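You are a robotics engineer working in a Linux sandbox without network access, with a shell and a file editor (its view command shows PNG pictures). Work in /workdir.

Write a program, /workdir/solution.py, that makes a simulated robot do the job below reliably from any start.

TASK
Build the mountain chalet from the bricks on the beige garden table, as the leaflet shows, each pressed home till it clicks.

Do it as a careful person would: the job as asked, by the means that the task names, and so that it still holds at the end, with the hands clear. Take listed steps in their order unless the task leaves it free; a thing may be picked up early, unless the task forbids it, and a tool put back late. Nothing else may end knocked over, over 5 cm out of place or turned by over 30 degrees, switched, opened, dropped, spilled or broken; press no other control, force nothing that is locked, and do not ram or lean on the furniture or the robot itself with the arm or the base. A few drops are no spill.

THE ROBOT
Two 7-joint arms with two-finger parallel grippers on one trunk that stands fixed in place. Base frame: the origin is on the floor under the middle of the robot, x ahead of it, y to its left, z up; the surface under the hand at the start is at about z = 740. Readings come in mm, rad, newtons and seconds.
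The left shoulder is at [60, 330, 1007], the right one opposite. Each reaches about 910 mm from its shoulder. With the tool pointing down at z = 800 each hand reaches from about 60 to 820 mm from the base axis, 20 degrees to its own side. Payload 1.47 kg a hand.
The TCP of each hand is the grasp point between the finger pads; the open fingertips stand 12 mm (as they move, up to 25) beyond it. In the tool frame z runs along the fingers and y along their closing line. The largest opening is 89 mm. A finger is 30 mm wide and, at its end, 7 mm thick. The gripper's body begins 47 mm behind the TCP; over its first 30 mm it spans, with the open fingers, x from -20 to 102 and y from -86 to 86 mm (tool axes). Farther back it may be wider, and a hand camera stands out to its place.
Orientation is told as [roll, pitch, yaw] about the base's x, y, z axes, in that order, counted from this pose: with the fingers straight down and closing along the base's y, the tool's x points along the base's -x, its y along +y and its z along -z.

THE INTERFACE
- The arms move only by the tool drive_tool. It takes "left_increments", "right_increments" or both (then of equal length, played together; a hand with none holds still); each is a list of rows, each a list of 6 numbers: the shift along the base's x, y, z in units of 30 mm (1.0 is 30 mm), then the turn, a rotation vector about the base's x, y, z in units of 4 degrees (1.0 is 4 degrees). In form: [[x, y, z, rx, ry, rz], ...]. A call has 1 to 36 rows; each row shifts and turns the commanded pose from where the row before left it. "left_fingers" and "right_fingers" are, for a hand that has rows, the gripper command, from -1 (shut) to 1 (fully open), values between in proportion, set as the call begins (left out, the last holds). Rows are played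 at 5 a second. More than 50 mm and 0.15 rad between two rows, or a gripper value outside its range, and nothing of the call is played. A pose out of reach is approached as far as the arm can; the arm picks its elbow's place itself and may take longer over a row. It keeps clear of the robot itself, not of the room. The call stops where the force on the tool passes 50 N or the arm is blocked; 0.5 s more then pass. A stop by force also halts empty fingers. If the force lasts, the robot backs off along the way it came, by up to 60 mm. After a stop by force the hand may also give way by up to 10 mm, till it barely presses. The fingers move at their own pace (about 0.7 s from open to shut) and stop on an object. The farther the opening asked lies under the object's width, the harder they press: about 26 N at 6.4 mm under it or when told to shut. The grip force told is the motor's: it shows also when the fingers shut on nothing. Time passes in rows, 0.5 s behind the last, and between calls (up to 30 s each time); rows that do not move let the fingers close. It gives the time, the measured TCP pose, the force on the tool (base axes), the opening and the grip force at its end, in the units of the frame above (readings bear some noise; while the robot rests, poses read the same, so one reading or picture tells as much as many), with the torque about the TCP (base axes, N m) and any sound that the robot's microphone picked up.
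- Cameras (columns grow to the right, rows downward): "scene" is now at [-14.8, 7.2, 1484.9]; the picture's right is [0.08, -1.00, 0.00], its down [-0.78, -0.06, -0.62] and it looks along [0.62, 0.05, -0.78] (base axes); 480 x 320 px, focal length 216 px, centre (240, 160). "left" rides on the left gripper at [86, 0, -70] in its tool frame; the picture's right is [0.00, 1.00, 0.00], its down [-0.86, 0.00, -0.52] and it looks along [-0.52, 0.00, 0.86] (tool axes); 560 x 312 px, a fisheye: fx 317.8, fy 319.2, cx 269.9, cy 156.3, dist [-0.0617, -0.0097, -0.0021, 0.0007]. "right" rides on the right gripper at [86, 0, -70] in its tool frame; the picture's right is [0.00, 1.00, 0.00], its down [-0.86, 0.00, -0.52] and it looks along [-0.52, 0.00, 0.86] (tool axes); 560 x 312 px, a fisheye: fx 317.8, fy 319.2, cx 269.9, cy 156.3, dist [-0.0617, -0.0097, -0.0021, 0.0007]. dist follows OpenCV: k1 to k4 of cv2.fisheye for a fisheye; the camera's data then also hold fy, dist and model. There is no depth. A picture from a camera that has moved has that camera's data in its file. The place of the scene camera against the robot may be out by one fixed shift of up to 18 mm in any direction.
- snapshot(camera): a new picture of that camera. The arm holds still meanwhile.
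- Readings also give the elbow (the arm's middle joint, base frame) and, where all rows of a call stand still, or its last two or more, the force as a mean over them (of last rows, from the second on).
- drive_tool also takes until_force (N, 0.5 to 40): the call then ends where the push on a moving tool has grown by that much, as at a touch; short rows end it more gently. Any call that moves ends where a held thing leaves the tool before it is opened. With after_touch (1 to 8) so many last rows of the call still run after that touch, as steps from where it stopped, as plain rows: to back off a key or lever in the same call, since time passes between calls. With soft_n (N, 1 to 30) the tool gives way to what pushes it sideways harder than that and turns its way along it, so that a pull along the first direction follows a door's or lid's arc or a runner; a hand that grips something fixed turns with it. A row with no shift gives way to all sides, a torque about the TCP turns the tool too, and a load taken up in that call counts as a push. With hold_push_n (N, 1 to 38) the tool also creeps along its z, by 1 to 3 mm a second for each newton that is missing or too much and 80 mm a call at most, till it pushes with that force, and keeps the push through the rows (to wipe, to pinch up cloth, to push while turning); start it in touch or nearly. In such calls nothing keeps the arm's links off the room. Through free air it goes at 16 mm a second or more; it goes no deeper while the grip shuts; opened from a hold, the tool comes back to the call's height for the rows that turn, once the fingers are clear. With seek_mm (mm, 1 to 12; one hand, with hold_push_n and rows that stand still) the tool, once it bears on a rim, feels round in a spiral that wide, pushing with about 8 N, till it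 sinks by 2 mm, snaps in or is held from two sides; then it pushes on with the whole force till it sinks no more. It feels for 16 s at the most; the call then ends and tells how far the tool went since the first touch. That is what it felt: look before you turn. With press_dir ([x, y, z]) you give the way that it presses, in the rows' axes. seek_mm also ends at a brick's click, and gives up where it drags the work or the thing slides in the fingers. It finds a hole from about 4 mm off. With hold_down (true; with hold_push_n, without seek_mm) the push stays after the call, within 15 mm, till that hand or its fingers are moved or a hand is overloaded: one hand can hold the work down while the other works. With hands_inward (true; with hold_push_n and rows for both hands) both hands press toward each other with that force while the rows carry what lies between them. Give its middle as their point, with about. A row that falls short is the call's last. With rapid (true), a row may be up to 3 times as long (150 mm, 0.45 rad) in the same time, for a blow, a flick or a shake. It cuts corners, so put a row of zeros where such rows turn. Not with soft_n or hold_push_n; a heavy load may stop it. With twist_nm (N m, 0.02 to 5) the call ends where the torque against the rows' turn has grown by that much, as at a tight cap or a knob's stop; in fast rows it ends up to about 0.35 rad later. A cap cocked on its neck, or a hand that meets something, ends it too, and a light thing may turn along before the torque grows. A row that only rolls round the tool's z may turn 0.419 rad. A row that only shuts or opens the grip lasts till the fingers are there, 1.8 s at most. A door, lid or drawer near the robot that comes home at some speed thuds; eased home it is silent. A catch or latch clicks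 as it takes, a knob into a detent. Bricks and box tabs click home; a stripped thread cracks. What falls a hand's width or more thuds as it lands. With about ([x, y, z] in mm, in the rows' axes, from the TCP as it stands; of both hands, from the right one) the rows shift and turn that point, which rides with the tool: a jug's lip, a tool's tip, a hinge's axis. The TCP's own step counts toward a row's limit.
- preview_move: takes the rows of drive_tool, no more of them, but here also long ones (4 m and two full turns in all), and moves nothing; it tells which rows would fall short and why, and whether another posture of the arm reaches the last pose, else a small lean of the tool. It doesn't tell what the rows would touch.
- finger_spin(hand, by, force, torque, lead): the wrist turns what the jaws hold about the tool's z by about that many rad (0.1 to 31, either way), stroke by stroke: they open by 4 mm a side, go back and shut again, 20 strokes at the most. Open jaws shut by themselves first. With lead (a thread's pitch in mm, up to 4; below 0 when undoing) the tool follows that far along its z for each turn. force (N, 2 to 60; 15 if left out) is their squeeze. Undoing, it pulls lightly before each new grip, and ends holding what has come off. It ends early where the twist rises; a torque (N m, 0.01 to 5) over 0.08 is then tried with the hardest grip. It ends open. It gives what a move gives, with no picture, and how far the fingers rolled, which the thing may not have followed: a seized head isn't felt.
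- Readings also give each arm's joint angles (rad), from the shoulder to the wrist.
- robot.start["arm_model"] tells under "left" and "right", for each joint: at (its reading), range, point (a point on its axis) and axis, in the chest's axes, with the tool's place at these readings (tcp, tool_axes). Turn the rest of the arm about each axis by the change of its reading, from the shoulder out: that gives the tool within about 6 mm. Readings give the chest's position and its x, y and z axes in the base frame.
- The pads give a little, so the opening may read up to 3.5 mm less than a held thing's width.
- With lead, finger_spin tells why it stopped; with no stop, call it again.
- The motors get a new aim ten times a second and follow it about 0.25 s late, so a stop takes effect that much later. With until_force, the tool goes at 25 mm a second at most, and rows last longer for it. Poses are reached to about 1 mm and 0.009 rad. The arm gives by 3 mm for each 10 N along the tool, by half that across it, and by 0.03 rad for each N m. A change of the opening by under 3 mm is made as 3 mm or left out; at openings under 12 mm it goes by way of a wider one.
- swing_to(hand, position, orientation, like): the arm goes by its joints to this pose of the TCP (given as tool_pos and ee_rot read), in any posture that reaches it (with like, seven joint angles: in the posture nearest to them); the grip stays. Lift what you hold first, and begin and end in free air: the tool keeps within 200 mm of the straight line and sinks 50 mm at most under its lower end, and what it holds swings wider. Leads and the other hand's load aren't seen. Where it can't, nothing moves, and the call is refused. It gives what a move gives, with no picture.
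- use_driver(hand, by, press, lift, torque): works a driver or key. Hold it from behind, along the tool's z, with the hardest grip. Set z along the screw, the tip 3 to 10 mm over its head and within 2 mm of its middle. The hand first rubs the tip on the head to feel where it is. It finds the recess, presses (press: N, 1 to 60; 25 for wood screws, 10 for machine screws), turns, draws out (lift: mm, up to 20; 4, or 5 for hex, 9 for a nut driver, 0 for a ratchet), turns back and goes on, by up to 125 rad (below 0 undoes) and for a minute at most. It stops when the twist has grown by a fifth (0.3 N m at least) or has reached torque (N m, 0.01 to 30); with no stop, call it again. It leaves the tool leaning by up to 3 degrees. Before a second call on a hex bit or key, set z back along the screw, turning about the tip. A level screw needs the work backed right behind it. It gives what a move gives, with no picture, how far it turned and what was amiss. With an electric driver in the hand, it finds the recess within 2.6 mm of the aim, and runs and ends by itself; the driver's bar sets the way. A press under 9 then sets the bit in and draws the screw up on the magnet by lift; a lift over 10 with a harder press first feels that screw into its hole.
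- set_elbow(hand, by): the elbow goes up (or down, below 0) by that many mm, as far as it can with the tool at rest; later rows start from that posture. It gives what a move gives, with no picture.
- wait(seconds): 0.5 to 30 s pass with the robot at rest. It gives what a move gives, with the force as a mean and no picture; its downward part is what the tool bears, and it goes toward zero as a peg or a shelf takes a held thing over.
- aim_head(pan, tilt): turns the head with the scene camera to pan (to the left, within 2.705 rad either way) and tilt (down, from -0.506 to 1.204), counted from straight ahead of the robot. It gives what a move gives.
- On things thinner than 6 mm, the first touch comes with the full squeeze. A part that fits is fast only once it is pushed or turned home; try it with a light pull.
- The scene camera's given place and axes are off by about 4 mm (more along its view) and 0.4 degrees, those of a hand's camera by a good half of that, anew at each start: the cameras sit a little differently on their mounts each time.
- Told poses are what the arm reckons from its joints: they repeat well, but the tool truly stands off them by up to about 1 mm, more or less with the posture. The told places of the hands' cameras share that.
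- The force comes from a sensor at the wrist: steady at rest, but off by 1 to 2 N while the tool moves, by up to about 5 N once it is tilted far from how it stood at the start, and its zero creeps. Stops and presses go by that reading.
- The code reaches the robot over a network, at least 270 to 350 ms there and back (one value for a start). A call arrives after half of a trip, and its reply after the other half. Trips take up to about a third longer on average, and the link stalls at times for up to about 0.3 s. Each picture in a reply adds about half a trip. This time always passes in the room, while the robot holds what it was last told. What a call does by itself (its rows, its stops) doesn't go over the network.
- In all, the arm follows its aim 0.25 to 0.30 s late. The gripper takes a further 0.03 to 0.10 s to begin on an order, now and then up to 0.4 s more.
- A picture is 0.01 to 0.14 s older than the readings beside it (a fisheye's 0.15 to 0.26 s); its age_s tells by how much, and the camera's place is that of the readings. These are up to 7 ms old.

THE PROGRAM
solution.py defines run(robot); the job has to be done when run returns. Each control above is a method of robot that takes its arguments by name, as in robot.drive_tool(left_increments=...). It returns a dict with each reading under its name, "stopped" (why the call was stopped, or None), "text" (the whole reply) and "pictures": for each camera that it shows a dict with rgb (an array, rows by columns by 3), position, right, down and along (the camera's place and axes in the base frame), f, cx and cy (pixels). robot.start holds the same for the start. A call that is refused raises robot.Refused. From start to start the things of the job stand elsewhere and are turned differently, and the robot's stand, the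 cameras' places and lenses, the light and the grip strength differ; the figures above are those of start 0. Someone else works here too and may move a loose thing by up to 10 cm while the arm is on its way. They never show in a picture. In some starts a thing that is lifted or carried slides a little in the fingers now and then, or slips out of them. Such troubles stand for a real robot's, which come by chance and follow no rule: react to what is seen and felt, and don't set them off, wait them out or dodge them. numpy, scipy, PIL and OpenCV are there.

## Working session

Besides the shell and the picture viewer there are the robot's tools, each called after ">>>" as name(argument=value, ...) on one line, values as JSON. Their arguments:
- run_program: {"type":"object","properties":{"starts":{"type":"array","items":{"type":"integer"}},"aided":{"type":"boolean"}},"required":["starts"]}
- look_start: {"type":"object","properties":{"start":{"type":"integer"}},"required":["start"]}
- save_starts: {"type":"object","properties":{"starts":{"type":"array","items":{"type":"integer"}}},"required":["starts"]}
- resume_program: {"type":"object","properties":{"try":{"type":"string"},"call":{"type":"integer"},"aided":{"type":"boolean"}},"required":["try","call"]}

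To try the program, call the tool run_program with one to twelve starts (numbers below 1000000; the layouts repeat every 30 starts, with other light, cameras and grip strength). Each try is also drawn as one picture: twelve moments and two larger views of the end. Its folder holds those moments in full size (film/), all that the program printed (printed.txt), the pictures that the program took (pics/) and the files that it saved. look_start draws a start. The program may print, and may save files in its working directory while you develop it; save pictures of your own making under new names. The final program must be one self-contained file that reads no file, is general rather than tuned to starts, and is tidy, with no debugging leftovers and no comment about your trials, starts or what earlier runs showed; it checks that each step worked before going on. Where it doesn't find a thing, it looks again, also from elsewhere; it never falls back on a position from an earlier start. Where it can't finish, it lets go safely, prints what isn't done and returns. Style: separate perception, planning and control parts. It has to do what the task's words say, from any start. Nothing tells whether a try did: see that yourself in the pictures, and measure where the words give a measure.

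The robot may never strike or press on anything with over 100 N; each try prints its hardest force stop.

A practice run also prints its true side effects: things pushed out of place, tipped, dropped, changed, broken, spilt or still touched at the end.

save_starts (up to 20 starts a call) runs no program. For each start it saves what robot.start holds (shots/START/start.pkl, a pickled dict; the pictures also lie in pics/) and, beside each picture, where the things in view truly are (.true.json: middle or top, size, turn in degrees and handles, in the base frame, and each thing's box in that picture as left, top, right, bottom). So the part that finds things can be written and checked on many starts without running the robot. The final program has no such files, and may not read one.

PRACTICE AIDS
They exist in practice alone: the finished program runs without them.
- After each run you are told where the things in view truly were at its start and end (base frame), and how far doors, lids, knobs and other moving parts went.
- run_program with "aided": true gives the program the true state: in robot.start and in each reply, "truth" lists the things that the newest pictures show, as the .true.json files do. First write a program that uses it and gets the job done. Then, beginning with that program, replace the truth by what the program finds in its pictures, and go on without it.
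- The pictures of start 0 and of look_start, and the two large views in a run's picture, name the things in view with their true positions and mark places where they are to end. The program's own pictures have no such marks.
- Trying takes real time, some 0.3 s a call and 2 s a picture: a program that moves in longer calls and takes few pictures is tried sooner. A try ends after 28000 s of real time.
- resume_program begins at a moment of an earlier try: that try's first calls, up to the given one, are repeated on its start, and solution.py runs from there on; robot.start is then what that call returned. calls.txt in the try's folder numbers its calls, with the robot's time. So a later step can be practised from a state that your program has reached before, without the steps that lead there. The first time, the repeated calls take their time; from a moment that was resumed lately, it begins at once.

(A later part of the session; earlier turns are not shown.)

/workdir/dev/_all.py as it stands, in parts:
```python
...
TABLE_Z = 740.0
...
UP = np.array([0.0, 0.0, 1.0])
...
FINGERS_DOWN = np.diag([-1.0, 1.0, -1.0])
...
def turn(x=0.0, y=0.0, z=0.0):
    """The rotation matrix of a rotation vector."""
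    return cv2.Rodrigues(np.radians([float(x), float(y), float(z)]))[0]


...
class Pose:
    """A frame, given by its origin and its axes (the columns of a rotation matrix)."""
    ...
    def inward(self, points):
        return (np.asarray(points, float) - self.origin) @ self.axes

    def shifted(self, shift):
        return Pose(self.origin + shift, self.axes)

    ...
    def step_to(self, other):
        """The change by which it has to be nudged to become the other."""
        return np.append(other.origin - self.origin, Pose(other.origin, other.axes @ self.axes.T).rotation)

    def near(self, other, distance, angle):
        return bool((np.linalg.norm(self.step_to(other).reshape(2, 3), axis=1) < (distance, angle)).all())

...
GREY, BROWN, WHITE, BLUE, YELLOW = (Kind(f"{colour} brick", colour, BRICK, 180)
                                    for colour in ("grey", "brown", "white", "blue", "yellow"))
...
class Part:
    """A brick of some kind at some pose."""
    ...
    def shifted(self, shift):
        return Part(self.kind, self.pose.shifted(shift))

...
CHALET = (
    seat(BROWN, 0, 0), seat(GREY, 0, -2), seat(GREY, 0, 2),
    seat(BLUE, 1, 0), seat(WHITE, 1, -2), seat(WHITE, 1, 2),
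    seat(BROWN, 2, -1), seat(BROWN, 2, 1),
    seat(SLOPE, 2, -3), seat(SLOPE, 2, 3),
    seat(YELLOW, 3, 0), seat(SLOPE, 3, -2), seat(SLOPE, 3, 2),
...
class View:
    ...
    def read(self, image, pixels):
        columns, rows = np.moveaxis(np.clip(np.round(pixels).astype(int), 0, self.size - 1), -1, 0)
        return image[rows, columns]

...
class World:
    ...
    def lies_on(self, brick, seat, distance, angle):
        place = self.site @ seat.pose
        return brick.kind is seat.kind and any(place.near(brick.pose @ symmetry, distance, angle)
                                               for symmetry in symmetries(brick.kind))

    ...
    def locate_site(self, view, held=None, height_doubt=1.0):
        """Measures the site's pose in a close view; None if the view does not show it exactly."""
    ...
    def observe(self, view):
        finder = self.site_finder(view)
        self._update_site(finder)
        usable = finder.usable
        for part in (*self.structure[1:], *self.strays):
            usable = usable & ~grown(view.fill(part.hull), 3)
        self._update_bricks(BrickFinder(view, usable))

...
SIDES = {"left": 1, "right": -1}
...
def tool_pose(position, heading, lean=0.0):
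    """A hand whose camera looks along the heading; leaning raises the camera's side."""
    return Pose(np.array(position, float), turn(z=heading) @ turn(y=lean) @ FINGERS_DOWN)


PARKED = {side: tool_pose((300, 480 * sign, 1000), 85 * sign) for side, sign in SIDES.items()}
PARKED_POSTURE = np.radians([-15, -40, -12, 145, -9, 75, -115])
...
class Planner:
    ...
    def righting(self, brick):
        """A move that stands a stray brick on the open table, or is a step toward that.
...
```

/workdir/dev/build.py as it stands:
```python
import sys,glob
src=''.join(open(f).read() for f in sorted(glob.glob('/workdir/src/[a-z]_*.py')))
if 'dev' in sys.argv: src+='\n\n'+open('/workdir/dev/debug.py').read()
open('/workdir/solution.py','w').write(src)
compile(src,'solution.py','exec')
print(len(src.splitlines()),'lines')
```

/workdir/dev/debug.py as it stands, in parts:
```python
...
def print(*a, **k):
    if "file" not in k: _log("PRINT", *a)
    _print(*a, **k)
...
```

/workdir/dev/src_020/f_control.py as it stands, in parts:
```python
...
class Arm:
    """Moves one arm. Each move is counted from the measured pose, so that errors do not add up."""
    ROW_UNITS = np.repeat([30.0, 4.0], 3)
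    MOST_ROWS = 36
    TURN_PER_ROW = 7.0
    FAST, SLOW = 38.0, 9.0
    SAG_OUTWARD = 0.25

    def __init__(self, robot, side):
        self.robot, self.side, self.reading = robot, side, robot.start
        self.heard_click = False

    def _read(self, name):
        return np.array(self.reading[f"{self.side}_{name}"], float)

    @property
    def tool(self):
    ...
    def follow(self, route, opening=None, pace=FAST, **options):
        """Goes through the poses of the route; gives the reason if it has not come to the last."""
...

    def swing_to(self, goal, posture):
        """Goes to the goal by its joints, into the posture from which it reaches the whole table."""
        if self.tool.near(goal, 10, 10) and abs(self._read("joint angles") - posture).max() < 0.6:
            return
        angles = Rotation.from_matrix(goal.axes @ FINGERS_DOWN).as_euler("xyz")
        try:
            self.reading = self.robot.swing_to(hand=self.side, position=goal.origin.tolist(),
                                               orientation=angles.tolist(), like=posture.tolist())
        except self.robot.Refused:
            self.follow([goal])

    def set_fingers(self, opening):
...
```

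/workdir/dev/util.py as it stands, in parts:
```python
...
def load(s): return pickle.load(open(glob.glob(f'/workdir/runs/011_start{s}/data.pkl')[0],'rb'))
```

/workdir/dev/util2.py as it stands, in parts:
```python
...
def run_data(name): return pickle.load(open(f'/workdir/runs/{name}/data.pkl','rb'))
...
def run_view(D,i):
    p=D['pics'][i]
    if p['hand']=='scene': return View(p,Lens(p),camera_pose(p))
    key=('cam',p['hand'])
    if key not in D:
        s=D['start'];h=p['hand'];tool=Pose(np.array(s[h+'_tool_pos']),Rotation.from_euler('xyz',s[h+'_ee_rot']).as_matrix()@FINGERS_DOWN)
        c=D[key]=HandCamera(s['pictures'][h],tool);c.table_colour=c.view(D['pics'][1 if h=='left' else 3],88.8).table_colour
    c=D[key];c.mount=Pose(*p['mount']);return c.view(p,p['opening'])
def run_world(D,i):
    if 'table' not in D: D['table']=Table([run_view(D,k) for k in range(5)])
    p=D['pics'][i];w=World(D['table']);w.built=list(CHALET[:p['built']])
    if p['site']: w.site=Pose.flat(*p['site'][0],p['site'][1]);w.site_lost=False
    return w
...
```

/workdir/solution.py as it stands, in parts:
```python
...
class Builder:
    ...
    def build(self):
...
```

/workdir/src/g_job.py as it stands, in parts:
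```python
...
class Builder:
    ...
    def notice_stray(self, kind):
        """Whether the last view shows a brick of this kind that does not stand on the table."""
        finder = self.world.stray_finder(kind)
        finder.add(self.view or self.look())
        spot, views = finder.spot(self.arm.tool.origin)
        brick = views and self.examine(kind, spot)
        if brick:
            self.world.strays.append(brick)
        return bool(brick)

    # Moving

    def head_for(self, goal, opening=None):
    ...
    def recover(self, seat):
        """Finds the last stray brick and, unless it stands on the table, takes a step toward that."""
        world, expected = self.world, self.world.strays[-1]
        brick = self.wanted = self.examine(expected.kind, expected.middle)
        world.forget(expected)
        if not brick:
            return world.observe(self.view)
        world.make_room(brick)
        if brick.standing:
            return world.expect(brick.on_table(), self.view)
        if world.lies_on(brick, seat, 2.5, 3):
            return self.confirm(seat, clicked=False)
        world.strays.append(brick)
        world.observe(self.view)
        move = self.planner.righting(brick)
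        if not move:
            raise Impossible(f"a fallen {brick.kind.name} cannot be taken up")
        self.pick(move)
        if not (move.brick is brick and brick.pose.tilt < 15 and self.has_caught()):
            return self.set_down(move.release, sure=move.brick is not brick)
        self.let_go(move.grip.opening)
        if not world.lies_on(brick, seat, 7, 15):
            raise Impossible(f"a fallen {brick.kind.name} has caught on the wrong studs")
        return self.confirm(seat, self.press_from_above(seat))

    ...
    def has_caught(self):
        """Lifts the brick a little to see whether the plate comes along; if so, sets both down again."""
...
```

```bash
cd /workdir && python - <<'E'
def sub(f,a,b):
    s=open(f).read(); assert s.count(a)==1,(f,a,s.count(a)); open(f,'w').write(s.replace(a,b))
sub('src/f_control.py','''    def swing_to(self, goal, posture):
        """Goes to the goal by its joints, into the posture from which it reaches the whole table."""
        if self.tool.near(goal, 10, 10) and abs(self._read("joint angles") - posture).max() < 0.6:
            return
        angles = Rotation.from_matrix(goal.axes @ FINGERS_DOWN).as_euler("xyz")
        try:
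            self.reading = self.robot.swing_to(hand=self.side, position=goal.origin.tolist(),
                                               orientation=angles.tolist(), like=posture.tolist())
        except self.robot.Refused:
            self.follow([goal])
''','''    def _tool_at(self, posture):
        model = self.robot.start["arm_model"][self.side]
        tool = Pose(np.array(model["tcp"]), np.array(model["tool_axes"]).T)
        joints = zip(np.degrees(posture - model["at"]), np.array(model["point"]), np.array(model["axis"]))
        for angle, point, axis in reversed(list(joints)):
            tool = Pose(point, turn(*angle * axis)) @ tool.shifted(-point)
        return tool.shifted(self.reading["chest position"])

    def _swing(self, goal, posture):
        angles = Rotation.from_matrix(goal.axes @ FINGERS_DOWN).as_euler("xyz")
        try:
            self.reading = self.robot.swing_to(hand=self.side, position=goal.origin.tolist(),
                                               orientation=angles.tolist(), like=posture.tolist())
        except self.robot.Refused:
            return False
        return True

    def swing_to(self, goal, posture):
        """Goes to the goal by its joints, into this posture; in two swings if one would be too wide."""
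        joints = self._read("joint angles")
        if self.tool.near(goal, 10, 10) and abs(joints - posture).max() < 0.6 or self._swing(goal, posture):
            return
        halfway = self._tool_at((joints + posture) / 2)
        if halfway.origin[2] > goal.origin[2] - 60:
            self._swing(halfway, (joints + posture) / 2)
        if not self._swing(goal, posture):
            self.follow([goal])
''')
sub('src/g_job.py','''        world.strays.append(brick)
        world.observe(self.view)
        move = self.planner.righting(brick)
''','''        world.strays.append(brick)
        world.observe(self.view)
        may_have_caught = brick.pose.tilt < 15 and world.locate_site(self.view, brick)
        move = self.planner.righting(brick)
''')
sub('src/g_job.py','''        if not (move.brick is brick and brick.pose.tilt < 15 and self.has_caught()):
''','''        if not (move.brick is brick and may_have_caught and self.has_caught()):
''')
E
cat dev/util.py | head -50; python - <<'E'
import pickle
d=pickle.load(open('/workdir/runs/020_start140/data.pkl','rb'))
print([k for k in d['start'] if 'chest' in k], d['start']['chest position'])
E
```

```text
import sys,pickle,glob,types,json,time
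sys.path.insert(0,'/workdir/dev')
from mont import mont
src=''.join(open(f).read() for f in sorted(glob.glob('/workdir/src/[a-z]_*.py')))
open('/workdir/dev/_all.py','w').write(src)
from _all import *
np.set_printoptions(precision=2,suppress=True,linewidth=170)
_L={}
def mount_of(start,h):
    tool=Pose(np.array(start[h+'_tool_pos']),Rotation.from_euler('xyz',start[h+'_ee_rot']).as_matrix()@FINGERS_DOWN)
    return tool.inverse()@camera_pose(start['pictures'][h])
def mkview(p,start,corr=None,opening=None,tc=None):
    key=(p['f'],p['cx'])
    if key not in _L:_L[key]=Lens(p)
    cam=camera_pose(p)
    if 'dist' not in p: return View(p,_L[key],cam)
    m=mount_of(start,p['hand']);tool=cam@m.inverse()
    if corr is not None: cam=tool@m.nudged(corr)
    return View(p,_L[key],cam,tool,p.get('opening',opening) if opening is None else opening,tc)
def kind_of(t):
    n=t['name']
    if 'plate' in n:return PLATE
    if 'sloped' in n:return SLOPE
    if 'two-by-two' in n:return CHIMNEY
    return {k.colour:k for k in (GREY,BROWN,WHITE,BLUE,YELLOW)}[n.split()[0]]
def part_of(t):
    k=kind_of(t);return Part(k,Pose.flat(*t['centre'][:2],TABLE_Z,t['yaw']+(90 if k.shape is BRICK else 0)))
def draw(view,parts,pose=HERE,blockers=(),z=3,crop=True,img=None,col=(0,255,255)):
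    im=cv2.resize((255*np.clip(view.rgb/200,0,1)**0.7).astype(np.uint8)[...,::-1].copy(),None,fx=z,fy=z,interpolation=cv2.INTER_CUBIC) if img is None else img
    tr=Track(view,parts,pose,blockers)
    if len(tr.strokes)==0: return im
    uv=(view.project(pose.outward(tr.strokes))+0.5)*z-0.5
    for s in uv: cv2.polylines(im,[np.round(s[1:4]*16).astype(np.int32)],False,col,1,cv2.LINE_AA,4)
    if crop:
        a=np.maximum(uv.reshape(-1,2).min(0)-25,0).astype(int);b=(uv.reshape(-1,2).max(0)+25).astype(int)
        im=im[a[1]:b[1],a[0]:b[0]][::-1,::-1].copy()
    return im
PAL=np.array([(120,170,200),(128,128,128),(20,50,100),(0,0,255),(0,220,255),(0,160,0),(255,0,0),(255,0,255)],np.uint8)
def load(s): return pickle.load(open(glob.glob(f'/workdir/runs/011_start{s}/data.pkl')[0],'rb'))
['chest position', 'chest axes'] [0.1, -0.1, 1007.0]
```

```bash
cd /workdir && sed -n 1,40p dev/util2.py | cut -c1-200; sed -n 1,25p dev/t35.py | cut -c1-200
```

```text
from util import *
def run_data(name): return pickle.load(open(f'/workdir/runs/{name}/data.pkl','rb'))
KINDS={k.name:k for k in LOOSE_KINDS}
def run_view(D,i):
    p=D['pics'][i]
    if p['hand']=='scene': return View(p,Lens(p),camera_pose(p))
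    key=('cam',p['hand'])
    if key not in D:
        s=D['start'];h=p['hand'];tool=Pose(np.array(s[h+'_tool_pos']),Rotation.from_euler('xyz',s[h+'_ee_rot']).as_matrix()@FINGERS_DOWN)
        c=D[key]=HandCamera(s['pictures'][h],tool);c.table_colour=c.view(D['pics'][1 if h=='left' else 3],88.8).table_colour
    c=D[key];c.mount=Pose(*p['mount']);return c.view(p,p['opening'])
def run_world(D,i):
    if 'table' not in D: D['table']=Table([run_view(D,k) for k in range(5)])
    p=D['pics'][i];w=World(D['table']);w.built=list(CHALET[:p['built']])
    if p['site']: w.site=Pose.flat(*p['site'][0],p['site'][1]);w.site_lost=False
    return w
def held_of(p): return p['held'] and Part(KINDS[p['held'][0]],Pose(*p['held'][1:]))
def show(D,idx,cols=2,scale=1):
    ims=[]
    for i in idx:
        im=np.ascontiguousarray(D['pics'][i]['rgb'][::-1,::-1,::-1] if D['pics'][i]['hand']!='scene' else D['pics'][i]['rgb'][...,::-1]);cv2.putText(im,str(i),(5,305),0,0.5,(0,255,255),1);ims.append(i
    mont(ims,cols,'/workdir/v/m.png',scale)
if __name__=='__main__': show(run_data(sys.argv[1]),[int(a) for a in sys.argv[2].split(',')],int(sys.argv[3]) if len(sys.argv)>3 else 2,float(sys.argv[4]) if len(sys.argv)>4 else 1)
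# replay of the job code against stored pictures for smoke-testing
from util2 import *
D=run_data('016_start109'); w=run_world(D,90); P=Planner(w)
F=w.stray_finder(SLOPE)
for i in (90,91,92): F.add(run_view(D,i)); spot,n=F.spot(np.array([600,73,740.]))
s=F.fit(spot); b=s.part; print(b.middle,b.pose.tilt,s.merit,b.standing,w.height)
w.strays.append(b); w.observe(run_view(D,92)); print([(q.kind.name,q.middle) for q in w.loose])
m=P.righting(b); print(m.grip.tool.origin,m.release.origin)
print(P.put_away(m.grip,m.grip.tool).origin)
r=plan_route(m.grip.side,m.grip.tool,m.release.shifted(18*UP),Hand(47,m.grip.held),P.obstacles(without=b)); print([t.origin for t in r])
D=run_data('016_start109'); w=run_world(D,6); w.built=[]; w.site=run_world(D,20).site; w.site_lost=False
for i in range(1,5): w.observe(run_view(D,i))
print(len(w.loose)); P=Planner(w); m=P.next_move(CHALET[0]); print(m.grip.tool.origin, m.seat is not None)
```

```bash
cd /workdir && python - <<'E'
def sub(f,a,b):
    s=open(f).read(); assert s.count(a)==1,(f,a,s.count(a)); open(f,'w').write(s.replace(a,b))
sub('src/f_control.py','self.reading["chest position"]','self.robot.start["chest position"]')
sub('src/g_job.py','''        may_have_caught = brick.pose.tilt < 15 and world.locate_site(self.view, brick)
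''','''        may_have_caught = brick.pose.tilt < 15
        if may_have_caught:
            world.locate_site(self.view, brick)
''')
E
cat > dev/t51.py <<'E'
from util2 import *
D=run_data('020_start140')
for e in D['examined'][-3:]:
    i=e['last']-1; w=run_world(D,i); b=Part(BROWN,Pose(*e['found'])); w.strays.append(b); v=run_view(D,i)
    w.observe(v); a=w.site.origin.copy(); r=w.locate_site(v,b)
    t=[t for t in D['pics'][i]['truth'] if 'plate' in t['name']][0]
    print(i,a,w.site.origin,round(w.site.yaw,1),bool(r),t['centre'],w.lies_on(b,CHALET[0],7,15),w.site.inward(b.pose.origin))
class R: start=D['start']
for side in SIDES:
    A=Arm(R,side); print(A.tool.step_to(A._tool_at(A._read('joint angles'))), A._tool_at(PARKED_POSTURE).step_to(PARKED[side]))
E
cd dev && python t51.py
```

```text
27 [519.05  37.87 740.  ] [520.34  38.02 740.  ] -145.1 True [520.0, 38.0, 745.0] True [-0.22  8.11 10.02]
31 [438.58 -58.81 740.  ] [435.33 -54.39 740.  ] -145.3 True [435.0, -54.0, 745.0] True [-0.34  8.26  9.28]
35 [480.97  61.36 740.  ] [476.84  67.36 740.  ] -145.3 True [476.0, 67.0, 745.0] True [0.01 7.97 9.51]
[ 0.11  0.01 -0.03  0.02 -0.03 -0.06] [-1.08  4.64  0.42 -0.76 -0.8  -1.84]
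[ 0.49 -0.04 -0.08  0.06 -0.   -0.02] [-1.14 -4.55  0.35  0.75 -0.8   1.84]
```

```bash
cd /workdir && python dev/build.py && python - <<'E'
import pickle
d=pickle.load(open('/workdir/runs/020_start138/data.pkl','rb'))
s=open('/workdir/solution.py').read()
s+=f'''

def run(robot):
    robot.start.setdefault("arm_model", {d['start']['arm_model']!r})
    robot.start.setdefault("chest position", [0,0,1007])
    swing = robot.swing_to
    def loud(**k):
        try: r = swing(**k)
        except robot.Refused as e: print("refused", str(e)[:300]); raise
        print("swung", r["t"], r["stopped"], r["left_tool_pos"], np.degrees(r["left_joint angles"]).round(), r["left_opening"]); return r
    robot.swing_to = loud
    arm = Arm(robot, "left"); print(np.degrees(arm._read("joint angles")).round(), arm.flipped, arm.opening)
    arm.swing_to(PARKED["left"], PARKED_POSTURE); print(arm.flipped, arm.tool.origin)
'''
open('/workdir/solution.py','w').write(s)
E
ls runs | grep 138
```

```text
2261 lines
020_start138
```

>>> resume_program(try="020_start138", call=360, aided=true)

```text
start 138: the program ran to its end; ended at 831 s after 4 calls; force stops 0; side effects: chalet is still touched; picture: runs/021_start138/film.png
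truly, at the start (base frame, mm): green base plate middle [605.0, -15.0, 745.0], turned -156.0 degrees; grey two-by-three brick middle [650.0, 519.0, 752.0], turned -95.0 degrees; brown two-by-three brick middle [554.0, 105.0, 752.0], turned 77.0 degrees; grey two-by-three brick middle [599.0, 193.0, 752.0], turned 19.0 degrees; white two-by-three brick middle [440.0, 378.0, 752.0], turned 13.0 degrees; blue two-by-three brick middle [467.0, -203.0, 752.0], turned -162.0 degrees; white two-by-three brick middle [799.0, 372.0, 752.0], turned 30.0 degrees; brown two-by-three brick middle [671.0, 121.0, 752.0], turned 78.0 degrees; brown two-by-three brick middle [486.0, -130.0, 752.0], turned -178.0 degrees; red two-by-three sloped brick middle [579.0, -228.0, 752.0], turned 54.0 degrees; red two-by-three sloped brick middle [446.0, 162.0, 752.0], turned 125.0 degrees; yellow two-by-three brick middle [575.0, -142.0, 752.0], turned 160.0 degrees; red two-by-three sloped brick middle [685.0, 206.0, 752.0], turned -166.0 degrees; red two-by-three sloped brick middle [452.0, -45.0, 752.0], turned -108.0 degrees; red two-by-three sloped brick middle [610.0, -328.0, 752.0], turned 110.0 degrees; red two-by-three sloped brick middle [551.0, 312.0, 752.0], turned 127.0 degrees
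truly, at the end (base frame, mm): green base plate middle [604.0, -18.0, 745.0], turned -158.0 degrees; grey two-by-three brick middle [577.0, -37.0, 758.0], turned -68.0 degrees; brown two-by-three brick middle [607.0, -25.0, 758.0], turned 112.0 degrees; grey two-by-three brick middle [637.0, -14.0, 758.0], turned -68.0 degrees; white two-by-three brick middle [637.0, -14.0, 777.0], turned -68.0 degrees; blue two-by-three brick middle [607.0, -25.0, 777.0], turned -68.0 degrees; white two-by-three brick middle [578.0, -37.0, 777.0], turned 112.0 degrees; brown two-by-three brick middle [622.0, -19.0, 797.0], turned -69.0 degrees; brown two-by-three brick middle [300.0, 482.0, 982.0], turned 175.0 degrees; red two-by-three sloped brick middle [579.0, -228.0, 752.0], turned 54.0 degrees; red two-by-three sloped brick middle [446.0, 162.0, 752.0], turned 125.0 degrees; yellow two-by-three brick middle [575.0, -142.0, 752.0], turned 160.0 degrees; red two-by-three sloped brick middle [685.0, 206.0, 752.0], turned -166.0 degrees; red two-by-three sloped brick middle [445.0, -43.0, 752.0], turned -105.0 degrees; red two-by-three sloped brick middle [610.0, -328.0, 752.0], turned 110.0 degrees; red two-by-three sloped brick middle [551.0, 312.0, 752.0], turned 127.0 degrees
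[  87.   14. -128.  120. -169.  -69.   39.] True 47.6
refused it found no way there; nothing moved
refused it found no way there; nothing moved
refused it found no way there; nothing moved
True [300.3 480.5 999.9]
```

```bash
cd /workdir && cat > dev/mktest.py <<'E'
import pickle,subprocess,sys
subprocess.run(['python','/workdir/dev/build.py'])
d=pickle.load(open('/workdir/runs/020_start138/data.pkl','rb'))
s=open('/workdir/solution.py').read()
s+=f'''

def run(robot):
    np.set_printoptions(precision=0, suppress=True)
    robot.start.setdefault("arm_model", {d['start']['arm_model']!r})
    robot.start.setdefault("chest position", [0,0,1007])
    swing = robot.swing_to
    def loud(**k):
        try: r = swing(**k)
        except robot.Refused as e: print("  refused", str(e)[:60]); raise
        print("  swung", r["t"], r["stopped"], r["left_tool_pos"], np.degrees(r["left_joint angles"]).round(), r["left_opening"]); return r
    robot.swing_to = loud
    arm = Arm(robot, "left")
    def q(): return arm._read("joint angles")
    def state(tag): print(tag, np.degrees(q()).round(), arm.flipped, arm.opening, arm.tool.origin, "lean", round(180 - arm.tool.tilt))
'''+''.join('    '+l for l in open(sys.argv[1]))
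open('/workdir/solution.py','w').write(s); compile(s,'s','exec')
E
cat > dev/x1.txt <<'E'
state("start")
q0 = q()
for n in (4, 8):
    ok = True
    for i in range(1, n + 1):
        p = q0 + (PARKED_POSTURE - q0) * i / n
        print(n, i, "tilt", round(180 - arm._tool_at(p).tilt))
        if not arm._swing(arm._tool_at(p), p):
            ok = False
            break
    if ok: break
    q0 = q()
state("end")
E
python dev/mktest.py dev/x1.txt; grep -c "" solution.py
```

```text
2261 lines
2289
```

>>> resume_program(try="020_start138", call=360, aided=true)

```text
start 138: the program ran to its end; ended at 842 s after 10 calls; force stops 0; side effects: chalet is still touched; picture: runs/022_start138/film.png
truly, at the start (base frame, mm): green base plate middle [605.0, -15.0, 745.0], turned -156.0 degrees; grey two-by-three brick middle [650.0, 519.0, 752.0], turned -95.0 degrees; brown two-by-three brick middle [554.0, 105.0, 752.0], turned 77.0 degrees; grey two-by-three brick middle [599.0, 193.0, 752.0], turned 19.0 degrees; white two-by-three brick middle [440.0, 378.0, 752.0], turned 13.0 degrees; blue two-by-three brick middle [467.0, -203.0, 752.0], turned -162.0 degrees; white two-by-three brick middle [799.0, 372.0, 752.0], turned 30.0 degrees; brown two-by-three brick middle [671.0, 121.0, 752.0], turned 78.0 degrees; brown two-by-three brick middle [486.0, -130.0, 752.0], turned -178.0 degrees; red two-by-three sloped brick middle [579.0, -228.0, 752.0], turned 54.0 degrees; red two-by-three sloped brick middle [446.0, 162.0, 752.0], turned 125.0 degrees; yellow two-by-three brick middle [575.0, -142.0, 752.0], turned 160.0 degrees; red two-by-three sloped brick middle [685.0, 206.0, 752.0], turned -166.0 degrees; red two-by-three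 sloped brick middle [452.0, -45.0, 752.0], turned -108.0 degrees; red two-by-three sloped brick middle [610.0, -328.0, 752.0], turned 110.0 degrees; red two-by-three sloped brick middle [551.0, 312.0, 752.0], turned 127.0 degrees
truly, at the end (base frame, mm): green base plate middle [604.0, -18.0, 745.0], turned -158.0 degrees; grey two-by-three brick middle [577.0, -37.0, 758.0], turned -68.0 degrees; blue two-by-three brick middle [607.0, -25.0, 777.0], turned -68.0 degrees; white two-by-three brick middle [578.0, -37.0, 777.0], turned 112.0 degrees; brown two-by-three brick middle [622.0, -19.0, 797.0], turned -69.0 degrees; brown two-by-three brick middle [301.0, 478.0, 982.0], turned 177.0 degrees; red two-by-three sloped brick middle [579.0, -228.0, 752.0], turned 54.0 degrees; red two-by-three sloped brick middle [446.0, 162.0, 752.0], turned 125.0 degrees; yellow two-by-three brick middle [575.0, -142.0, 752.0], turned 160.0 degrees; red two-by-three sloped brick middle [685.0, 206.0, 752.0], turned -166.0 degrees; red two-by-three sloped brick middle [445.0, -43.0, 752.0], turned -105.0 degrees; red two-by-three sloped brick middle [610.0, -328.0, 752.0], turned 110.0 degrees; red two-by-three sloped brick middle [551.0, 312.0, 752.0], turned 127.0 degrees; grey two-by-two brick middle [538.0, -320.0, 752.0], turned -58.0 degrees
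start [  87.   14. -128.  120. -169.  -69.   39.] True 47.6 [ 300.  481. 1000.] lean 0
4 1 tilt 39
  swung 830.8 None [497.8, 473.2, 960.8] [  58.    2.  -96.  127. -127.  -34.   -2.] 47.6
4 2 tilt 52
  refused it found no way there; nothing moved
8 1 tilt 48
  swung 832.4 None [540.4, 507.6, 981.9] [  47.   -3.  -85.  129. -110.  -21.  -17.] 47.6
8 2 tilt 52
  swung 833.6 None [554.2, 551.5, 1002.9] [  40.   -8.  -75.  131. -101.   -7.  -26.] 47.6
8 3 tilt 51
  swung 835.0 None [539.0, 593.7, 1016.9] [ 28. -13. -63. 133. -83.   6. -43.] 47.6
8 4 tilt 45
  swung 836.3 None [503.2, 619.0, 1020.7] [ 21. -19. -54. 136. -68.  21. -58.] 47.6
8 5 tilt 36
  swung 837.6 None [453.9, 620.2, 1017.3] [ 11. -24. -43. 138. -52.  34. -73.] 47.6
8 6 tilt 25
  swung 838.9 None [400.2, 594.0, 1009.6] [  3. -29. -33. 140. -38.  48. -87.] 47.6
8 7 tilt 13
  swung 840.2 None [348.4, 543.4, 1003.7] [  -6.  -35.  -23.  143.  -24.   61. -101.] 47.6
8 8 tilt 1
  swung 841.5 None [301.1, 475.2, 999.5] [ -14.  -40.  -12.  145.   -9.   75. -115.] 47.6
end [ -14.  -40.  -12.  145.   -9.   75. -115.] False 47.6 [ 301.  475. 1000.] lean 1
```

```bash
cd /workdir && python - <<'E'
def sub(f,a,b):
    s=open(f).read(); assert s.count(a)==1,(f,a,s.count(a)); open(f,'w').write(s.replace(a,b))
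sub('src/f_control.py','''into this posture; in two swings if one would be too wide."""''','''into this posture; in short swings if a long one is refused."""''')
sub('src/f_control.py','''        halfway = self._tool_at((joints + posture) / 2)
        if halfway.origin[2] > goal.origin[2] - 60:
            self._swing(halfway, (joints + posture) / 2)
        if not self._swing(goal, posture):
            self.follow([goal])
''','''        way = [(self._tool_at(stage), stage) for stage in np.linspace(joints, posture, 13)[1:]]
        if all(tool.origin[2] > self.LOWEST_SWING for tool, _ in way):
            for tool, stage in way:
                self._swing(tool, stage)
        self.follow([goal])
''')
sub('src/f_control.py','''    SAG_OUTWARD = 0.25
''','''    SAG_OUTWARD = 0.25
    LOWEST_SWING = TABLE_Z + 170
''')
E
cat > dev/x2.txt <<'E'
state("start")
arm.swing_to(PARKED["left"], PARKED_POSTURE)
state("end")
goal = tool_pose((481.7, 29.7, 830), -261, 32)
print(arm.follow([tool_pose((420, 250, 1000), -240), goal.shifted(130 * UP), goal]))
state("goal")
E
python dev/mktest.py dev/x2.txt
```

```text
2262 lines
```

>>> resume_program(try="020_start138", call=360, aided=true)

```text
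start 138: the program ran to its end; ended at 852 s after 15 calls; force stops 0; side effects: chalet is still touched; picture: runs/023_start138/film.png
truly, at the start (base frame, mm): green base plate middle [605.0, -15.0, 745.0], turned -156.0 degrees; grey two-by-three brick middle [650.0, 519.0, 752.0], turned -95.0 degrees; brown two-by-three brick middle [554.0, 105.0, 752.0], turned 77.0 degrees; grey two-by-three brick middle [599.0, 193.0, 752.0], turned 19.0 degrees; white two-by-three brick middle [440.0, 378.0, 752.0], turned 13.0 degrees; blue two-by-three brick middle [467.0, -203.0, 752.0], turned -162.0 degrees; white two-by-three brick middle [799.0, 372.0, 752.0], turned 30.0 degrees; brown two-by-three brick middle [671.0, 121.0, 752.0], turned 78.0 degrees; brown two-by-three brick middle [486.0, -130.0, 752.0], turned -178.0 degrees; red two-by-three sloped brick middle [579.0, -228.0, 752.0], turned 54.0 degrees; red two-by-three sloped brick middle [446.0, 162.0, 752.0], turned 125.0 degrees; yellow two-by-three brick middle [575.0, -142.0, 752.0], turned 160.0 degrees; red two-by-three sloped brick middle [685.0, 206.0, 752.0], turned -166.0 degrees; red two-by-three sloped brick middle [452.0, -45.0, 752.0], turned -108.0 degrees; red two-by-three sloped brick middle [610.0, -328.0, 752.0], turned 110.0 degrees; red two-by-three sloped brick middle [551.0, 312.0, 752.0], turned 127.0 degrees
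truly, at the end (base frame, mm): green base plate middle [604.0, -18.0, 745.0], turned -158.0 degrees; grey two-by-three brick middle [577.0, -37.0, 758.0], turned -68.0 degrees; blue two-by-three brick middle [607.0, -25.0, 777.0], turned -68.0 degrees; white two-by-three brick middle [578.0, -37.0, 777.0], turned 112.0 degrees; brown two-by-three brick middle [622.0, -19.0, 797.0], turned -69.0 degrees; brown two-by-three brick middle [483.0, 23.0, 814.0], turned -171.0 degrees; red two-by-three sloped brick middle [579.0, -228.0, 752.0], turned 54.0 degrees; red two-by-three sloped brick middle [446.0, 162.0, 752.0], turned 125.0 degrees; yellow two-by-three brick middle [575.0, -142.0, 752.0], turned 160.0 degrees; red two-by-three sloped brick middle [685.0, 206.0, 752.0], turned -166.0 degrees; red two-by-three sloped brick middle [445.0, -43.0, 752.0], turned -105.0 degrees; red two-by-three sloped brick middle [610.0, -328.0, 752.0], turned 110.0 degrees; grey two-by-two brick middle [538.0, -320.0, 752.0], turned -58.0 degrees; leaflet middle [878.0, 53.0, 873.0], turned -96.0 degrees
start [  87.   14. -128.  120. -169.  -69.   39.] True 47.6 [ 300.  481. 1000.] lean 0
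  refused it found no way there; nothing moved
  swung 830.4 None [371.6, 467.2, 964.9] [  72.   11. -114.  122. -153.  -58.   22.] 47.6
  swung 831.7 None [440.3, 461.8, 953.1] [  69.    5. -107.  124. -142.  -45.   13.] 47.6
  swung 833.0 None [497.5, 474.3, 960.5] [  69.   -0. -106.  126. -129.  -33.   -0.] 47.6
  swung 834.5 None [537.0, 501.6, 979.1] [  48.   -3.  -85.  129. -112.  -22.  -16.] 47.6
  swung 835.9 None [554.2, 539.5, 998.6] [  44.   -9.  -79.  131. -101.   -8.  -27.] 47.6
  swung 837.2 None [548.2, 579.3, 1013.8] [ 37. -14. -71. 133. -88.   3. -40.] 47.6
  swung 838.5 None [522.6, 608.8, 1020.8] [ 28. -18. -61. 135. -75.  15. -51.] 47.6
  swung 839.8 None [483.3, 622.1, 1020.4] [ 17. -21. -49. 137. -62.  27. -64.] 47.6
  swung 841.0 None [436.9, 614.0, 1015.1] [  9. -26. -40. 139. -48.  39. -77.] 47.6
  swung 842.3 None [389.0, 584.8, 1009.1] [  2. -31. -32. 141. -35.  51. -90.] 47.6
  swung 843.6 None [343.3, 536.3, 1002.6] [  -6.  -36.  -22.  143.  -23.   63. -102.] 47.6
  swung 844.9 None [301.0, 474.8, 999.8] [ -14.  -40.  -12.  145.   -9.   75. -115.] 47.6
end [ -14.  -40.  -14.  145.   -9.   75. -118.] False 47.6 [ 300.  480. 1000.] lean 0
None
goal [  8.  15.  24. 131.  53.  23. -99.] False 47.6 [482.  30. 830.] lean 32
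```

```bash
cd /workdir && python dev/build.py && cp solution.py dev/solution_024_final.py && rm -rf dev/src_024 && cp -r src dev/src_024 && grep -n -i "truth\|open(\|pickle\|debug\|_DROPS\|batch\|start [0-9]" solution.py | head; awk 'length>120' solution.py | wc -l; md5sum solution.py; tail -14 solution.py; (cd dev && python t35.py | tail -2)
```

```text
2262 lines
0
e20c2b8e2a96960f0d225589738bfc36  solution.py
        if self.arm:
            self.park()


def run(robot):
    builder = Builder(robot)
    try:
        builder.build()
        print("The chalet is built.")
    except (Impossible, Trouble, robot.Refused) as reason:
        left = len(CHALET) - len(builder.world.built if builder.world else ())
        print(f"Not done: {left} bricks are not set in, since {reason}.")
    finally:
        builder.leave()
16
[ 628.56 -212.7   770.73] True
```

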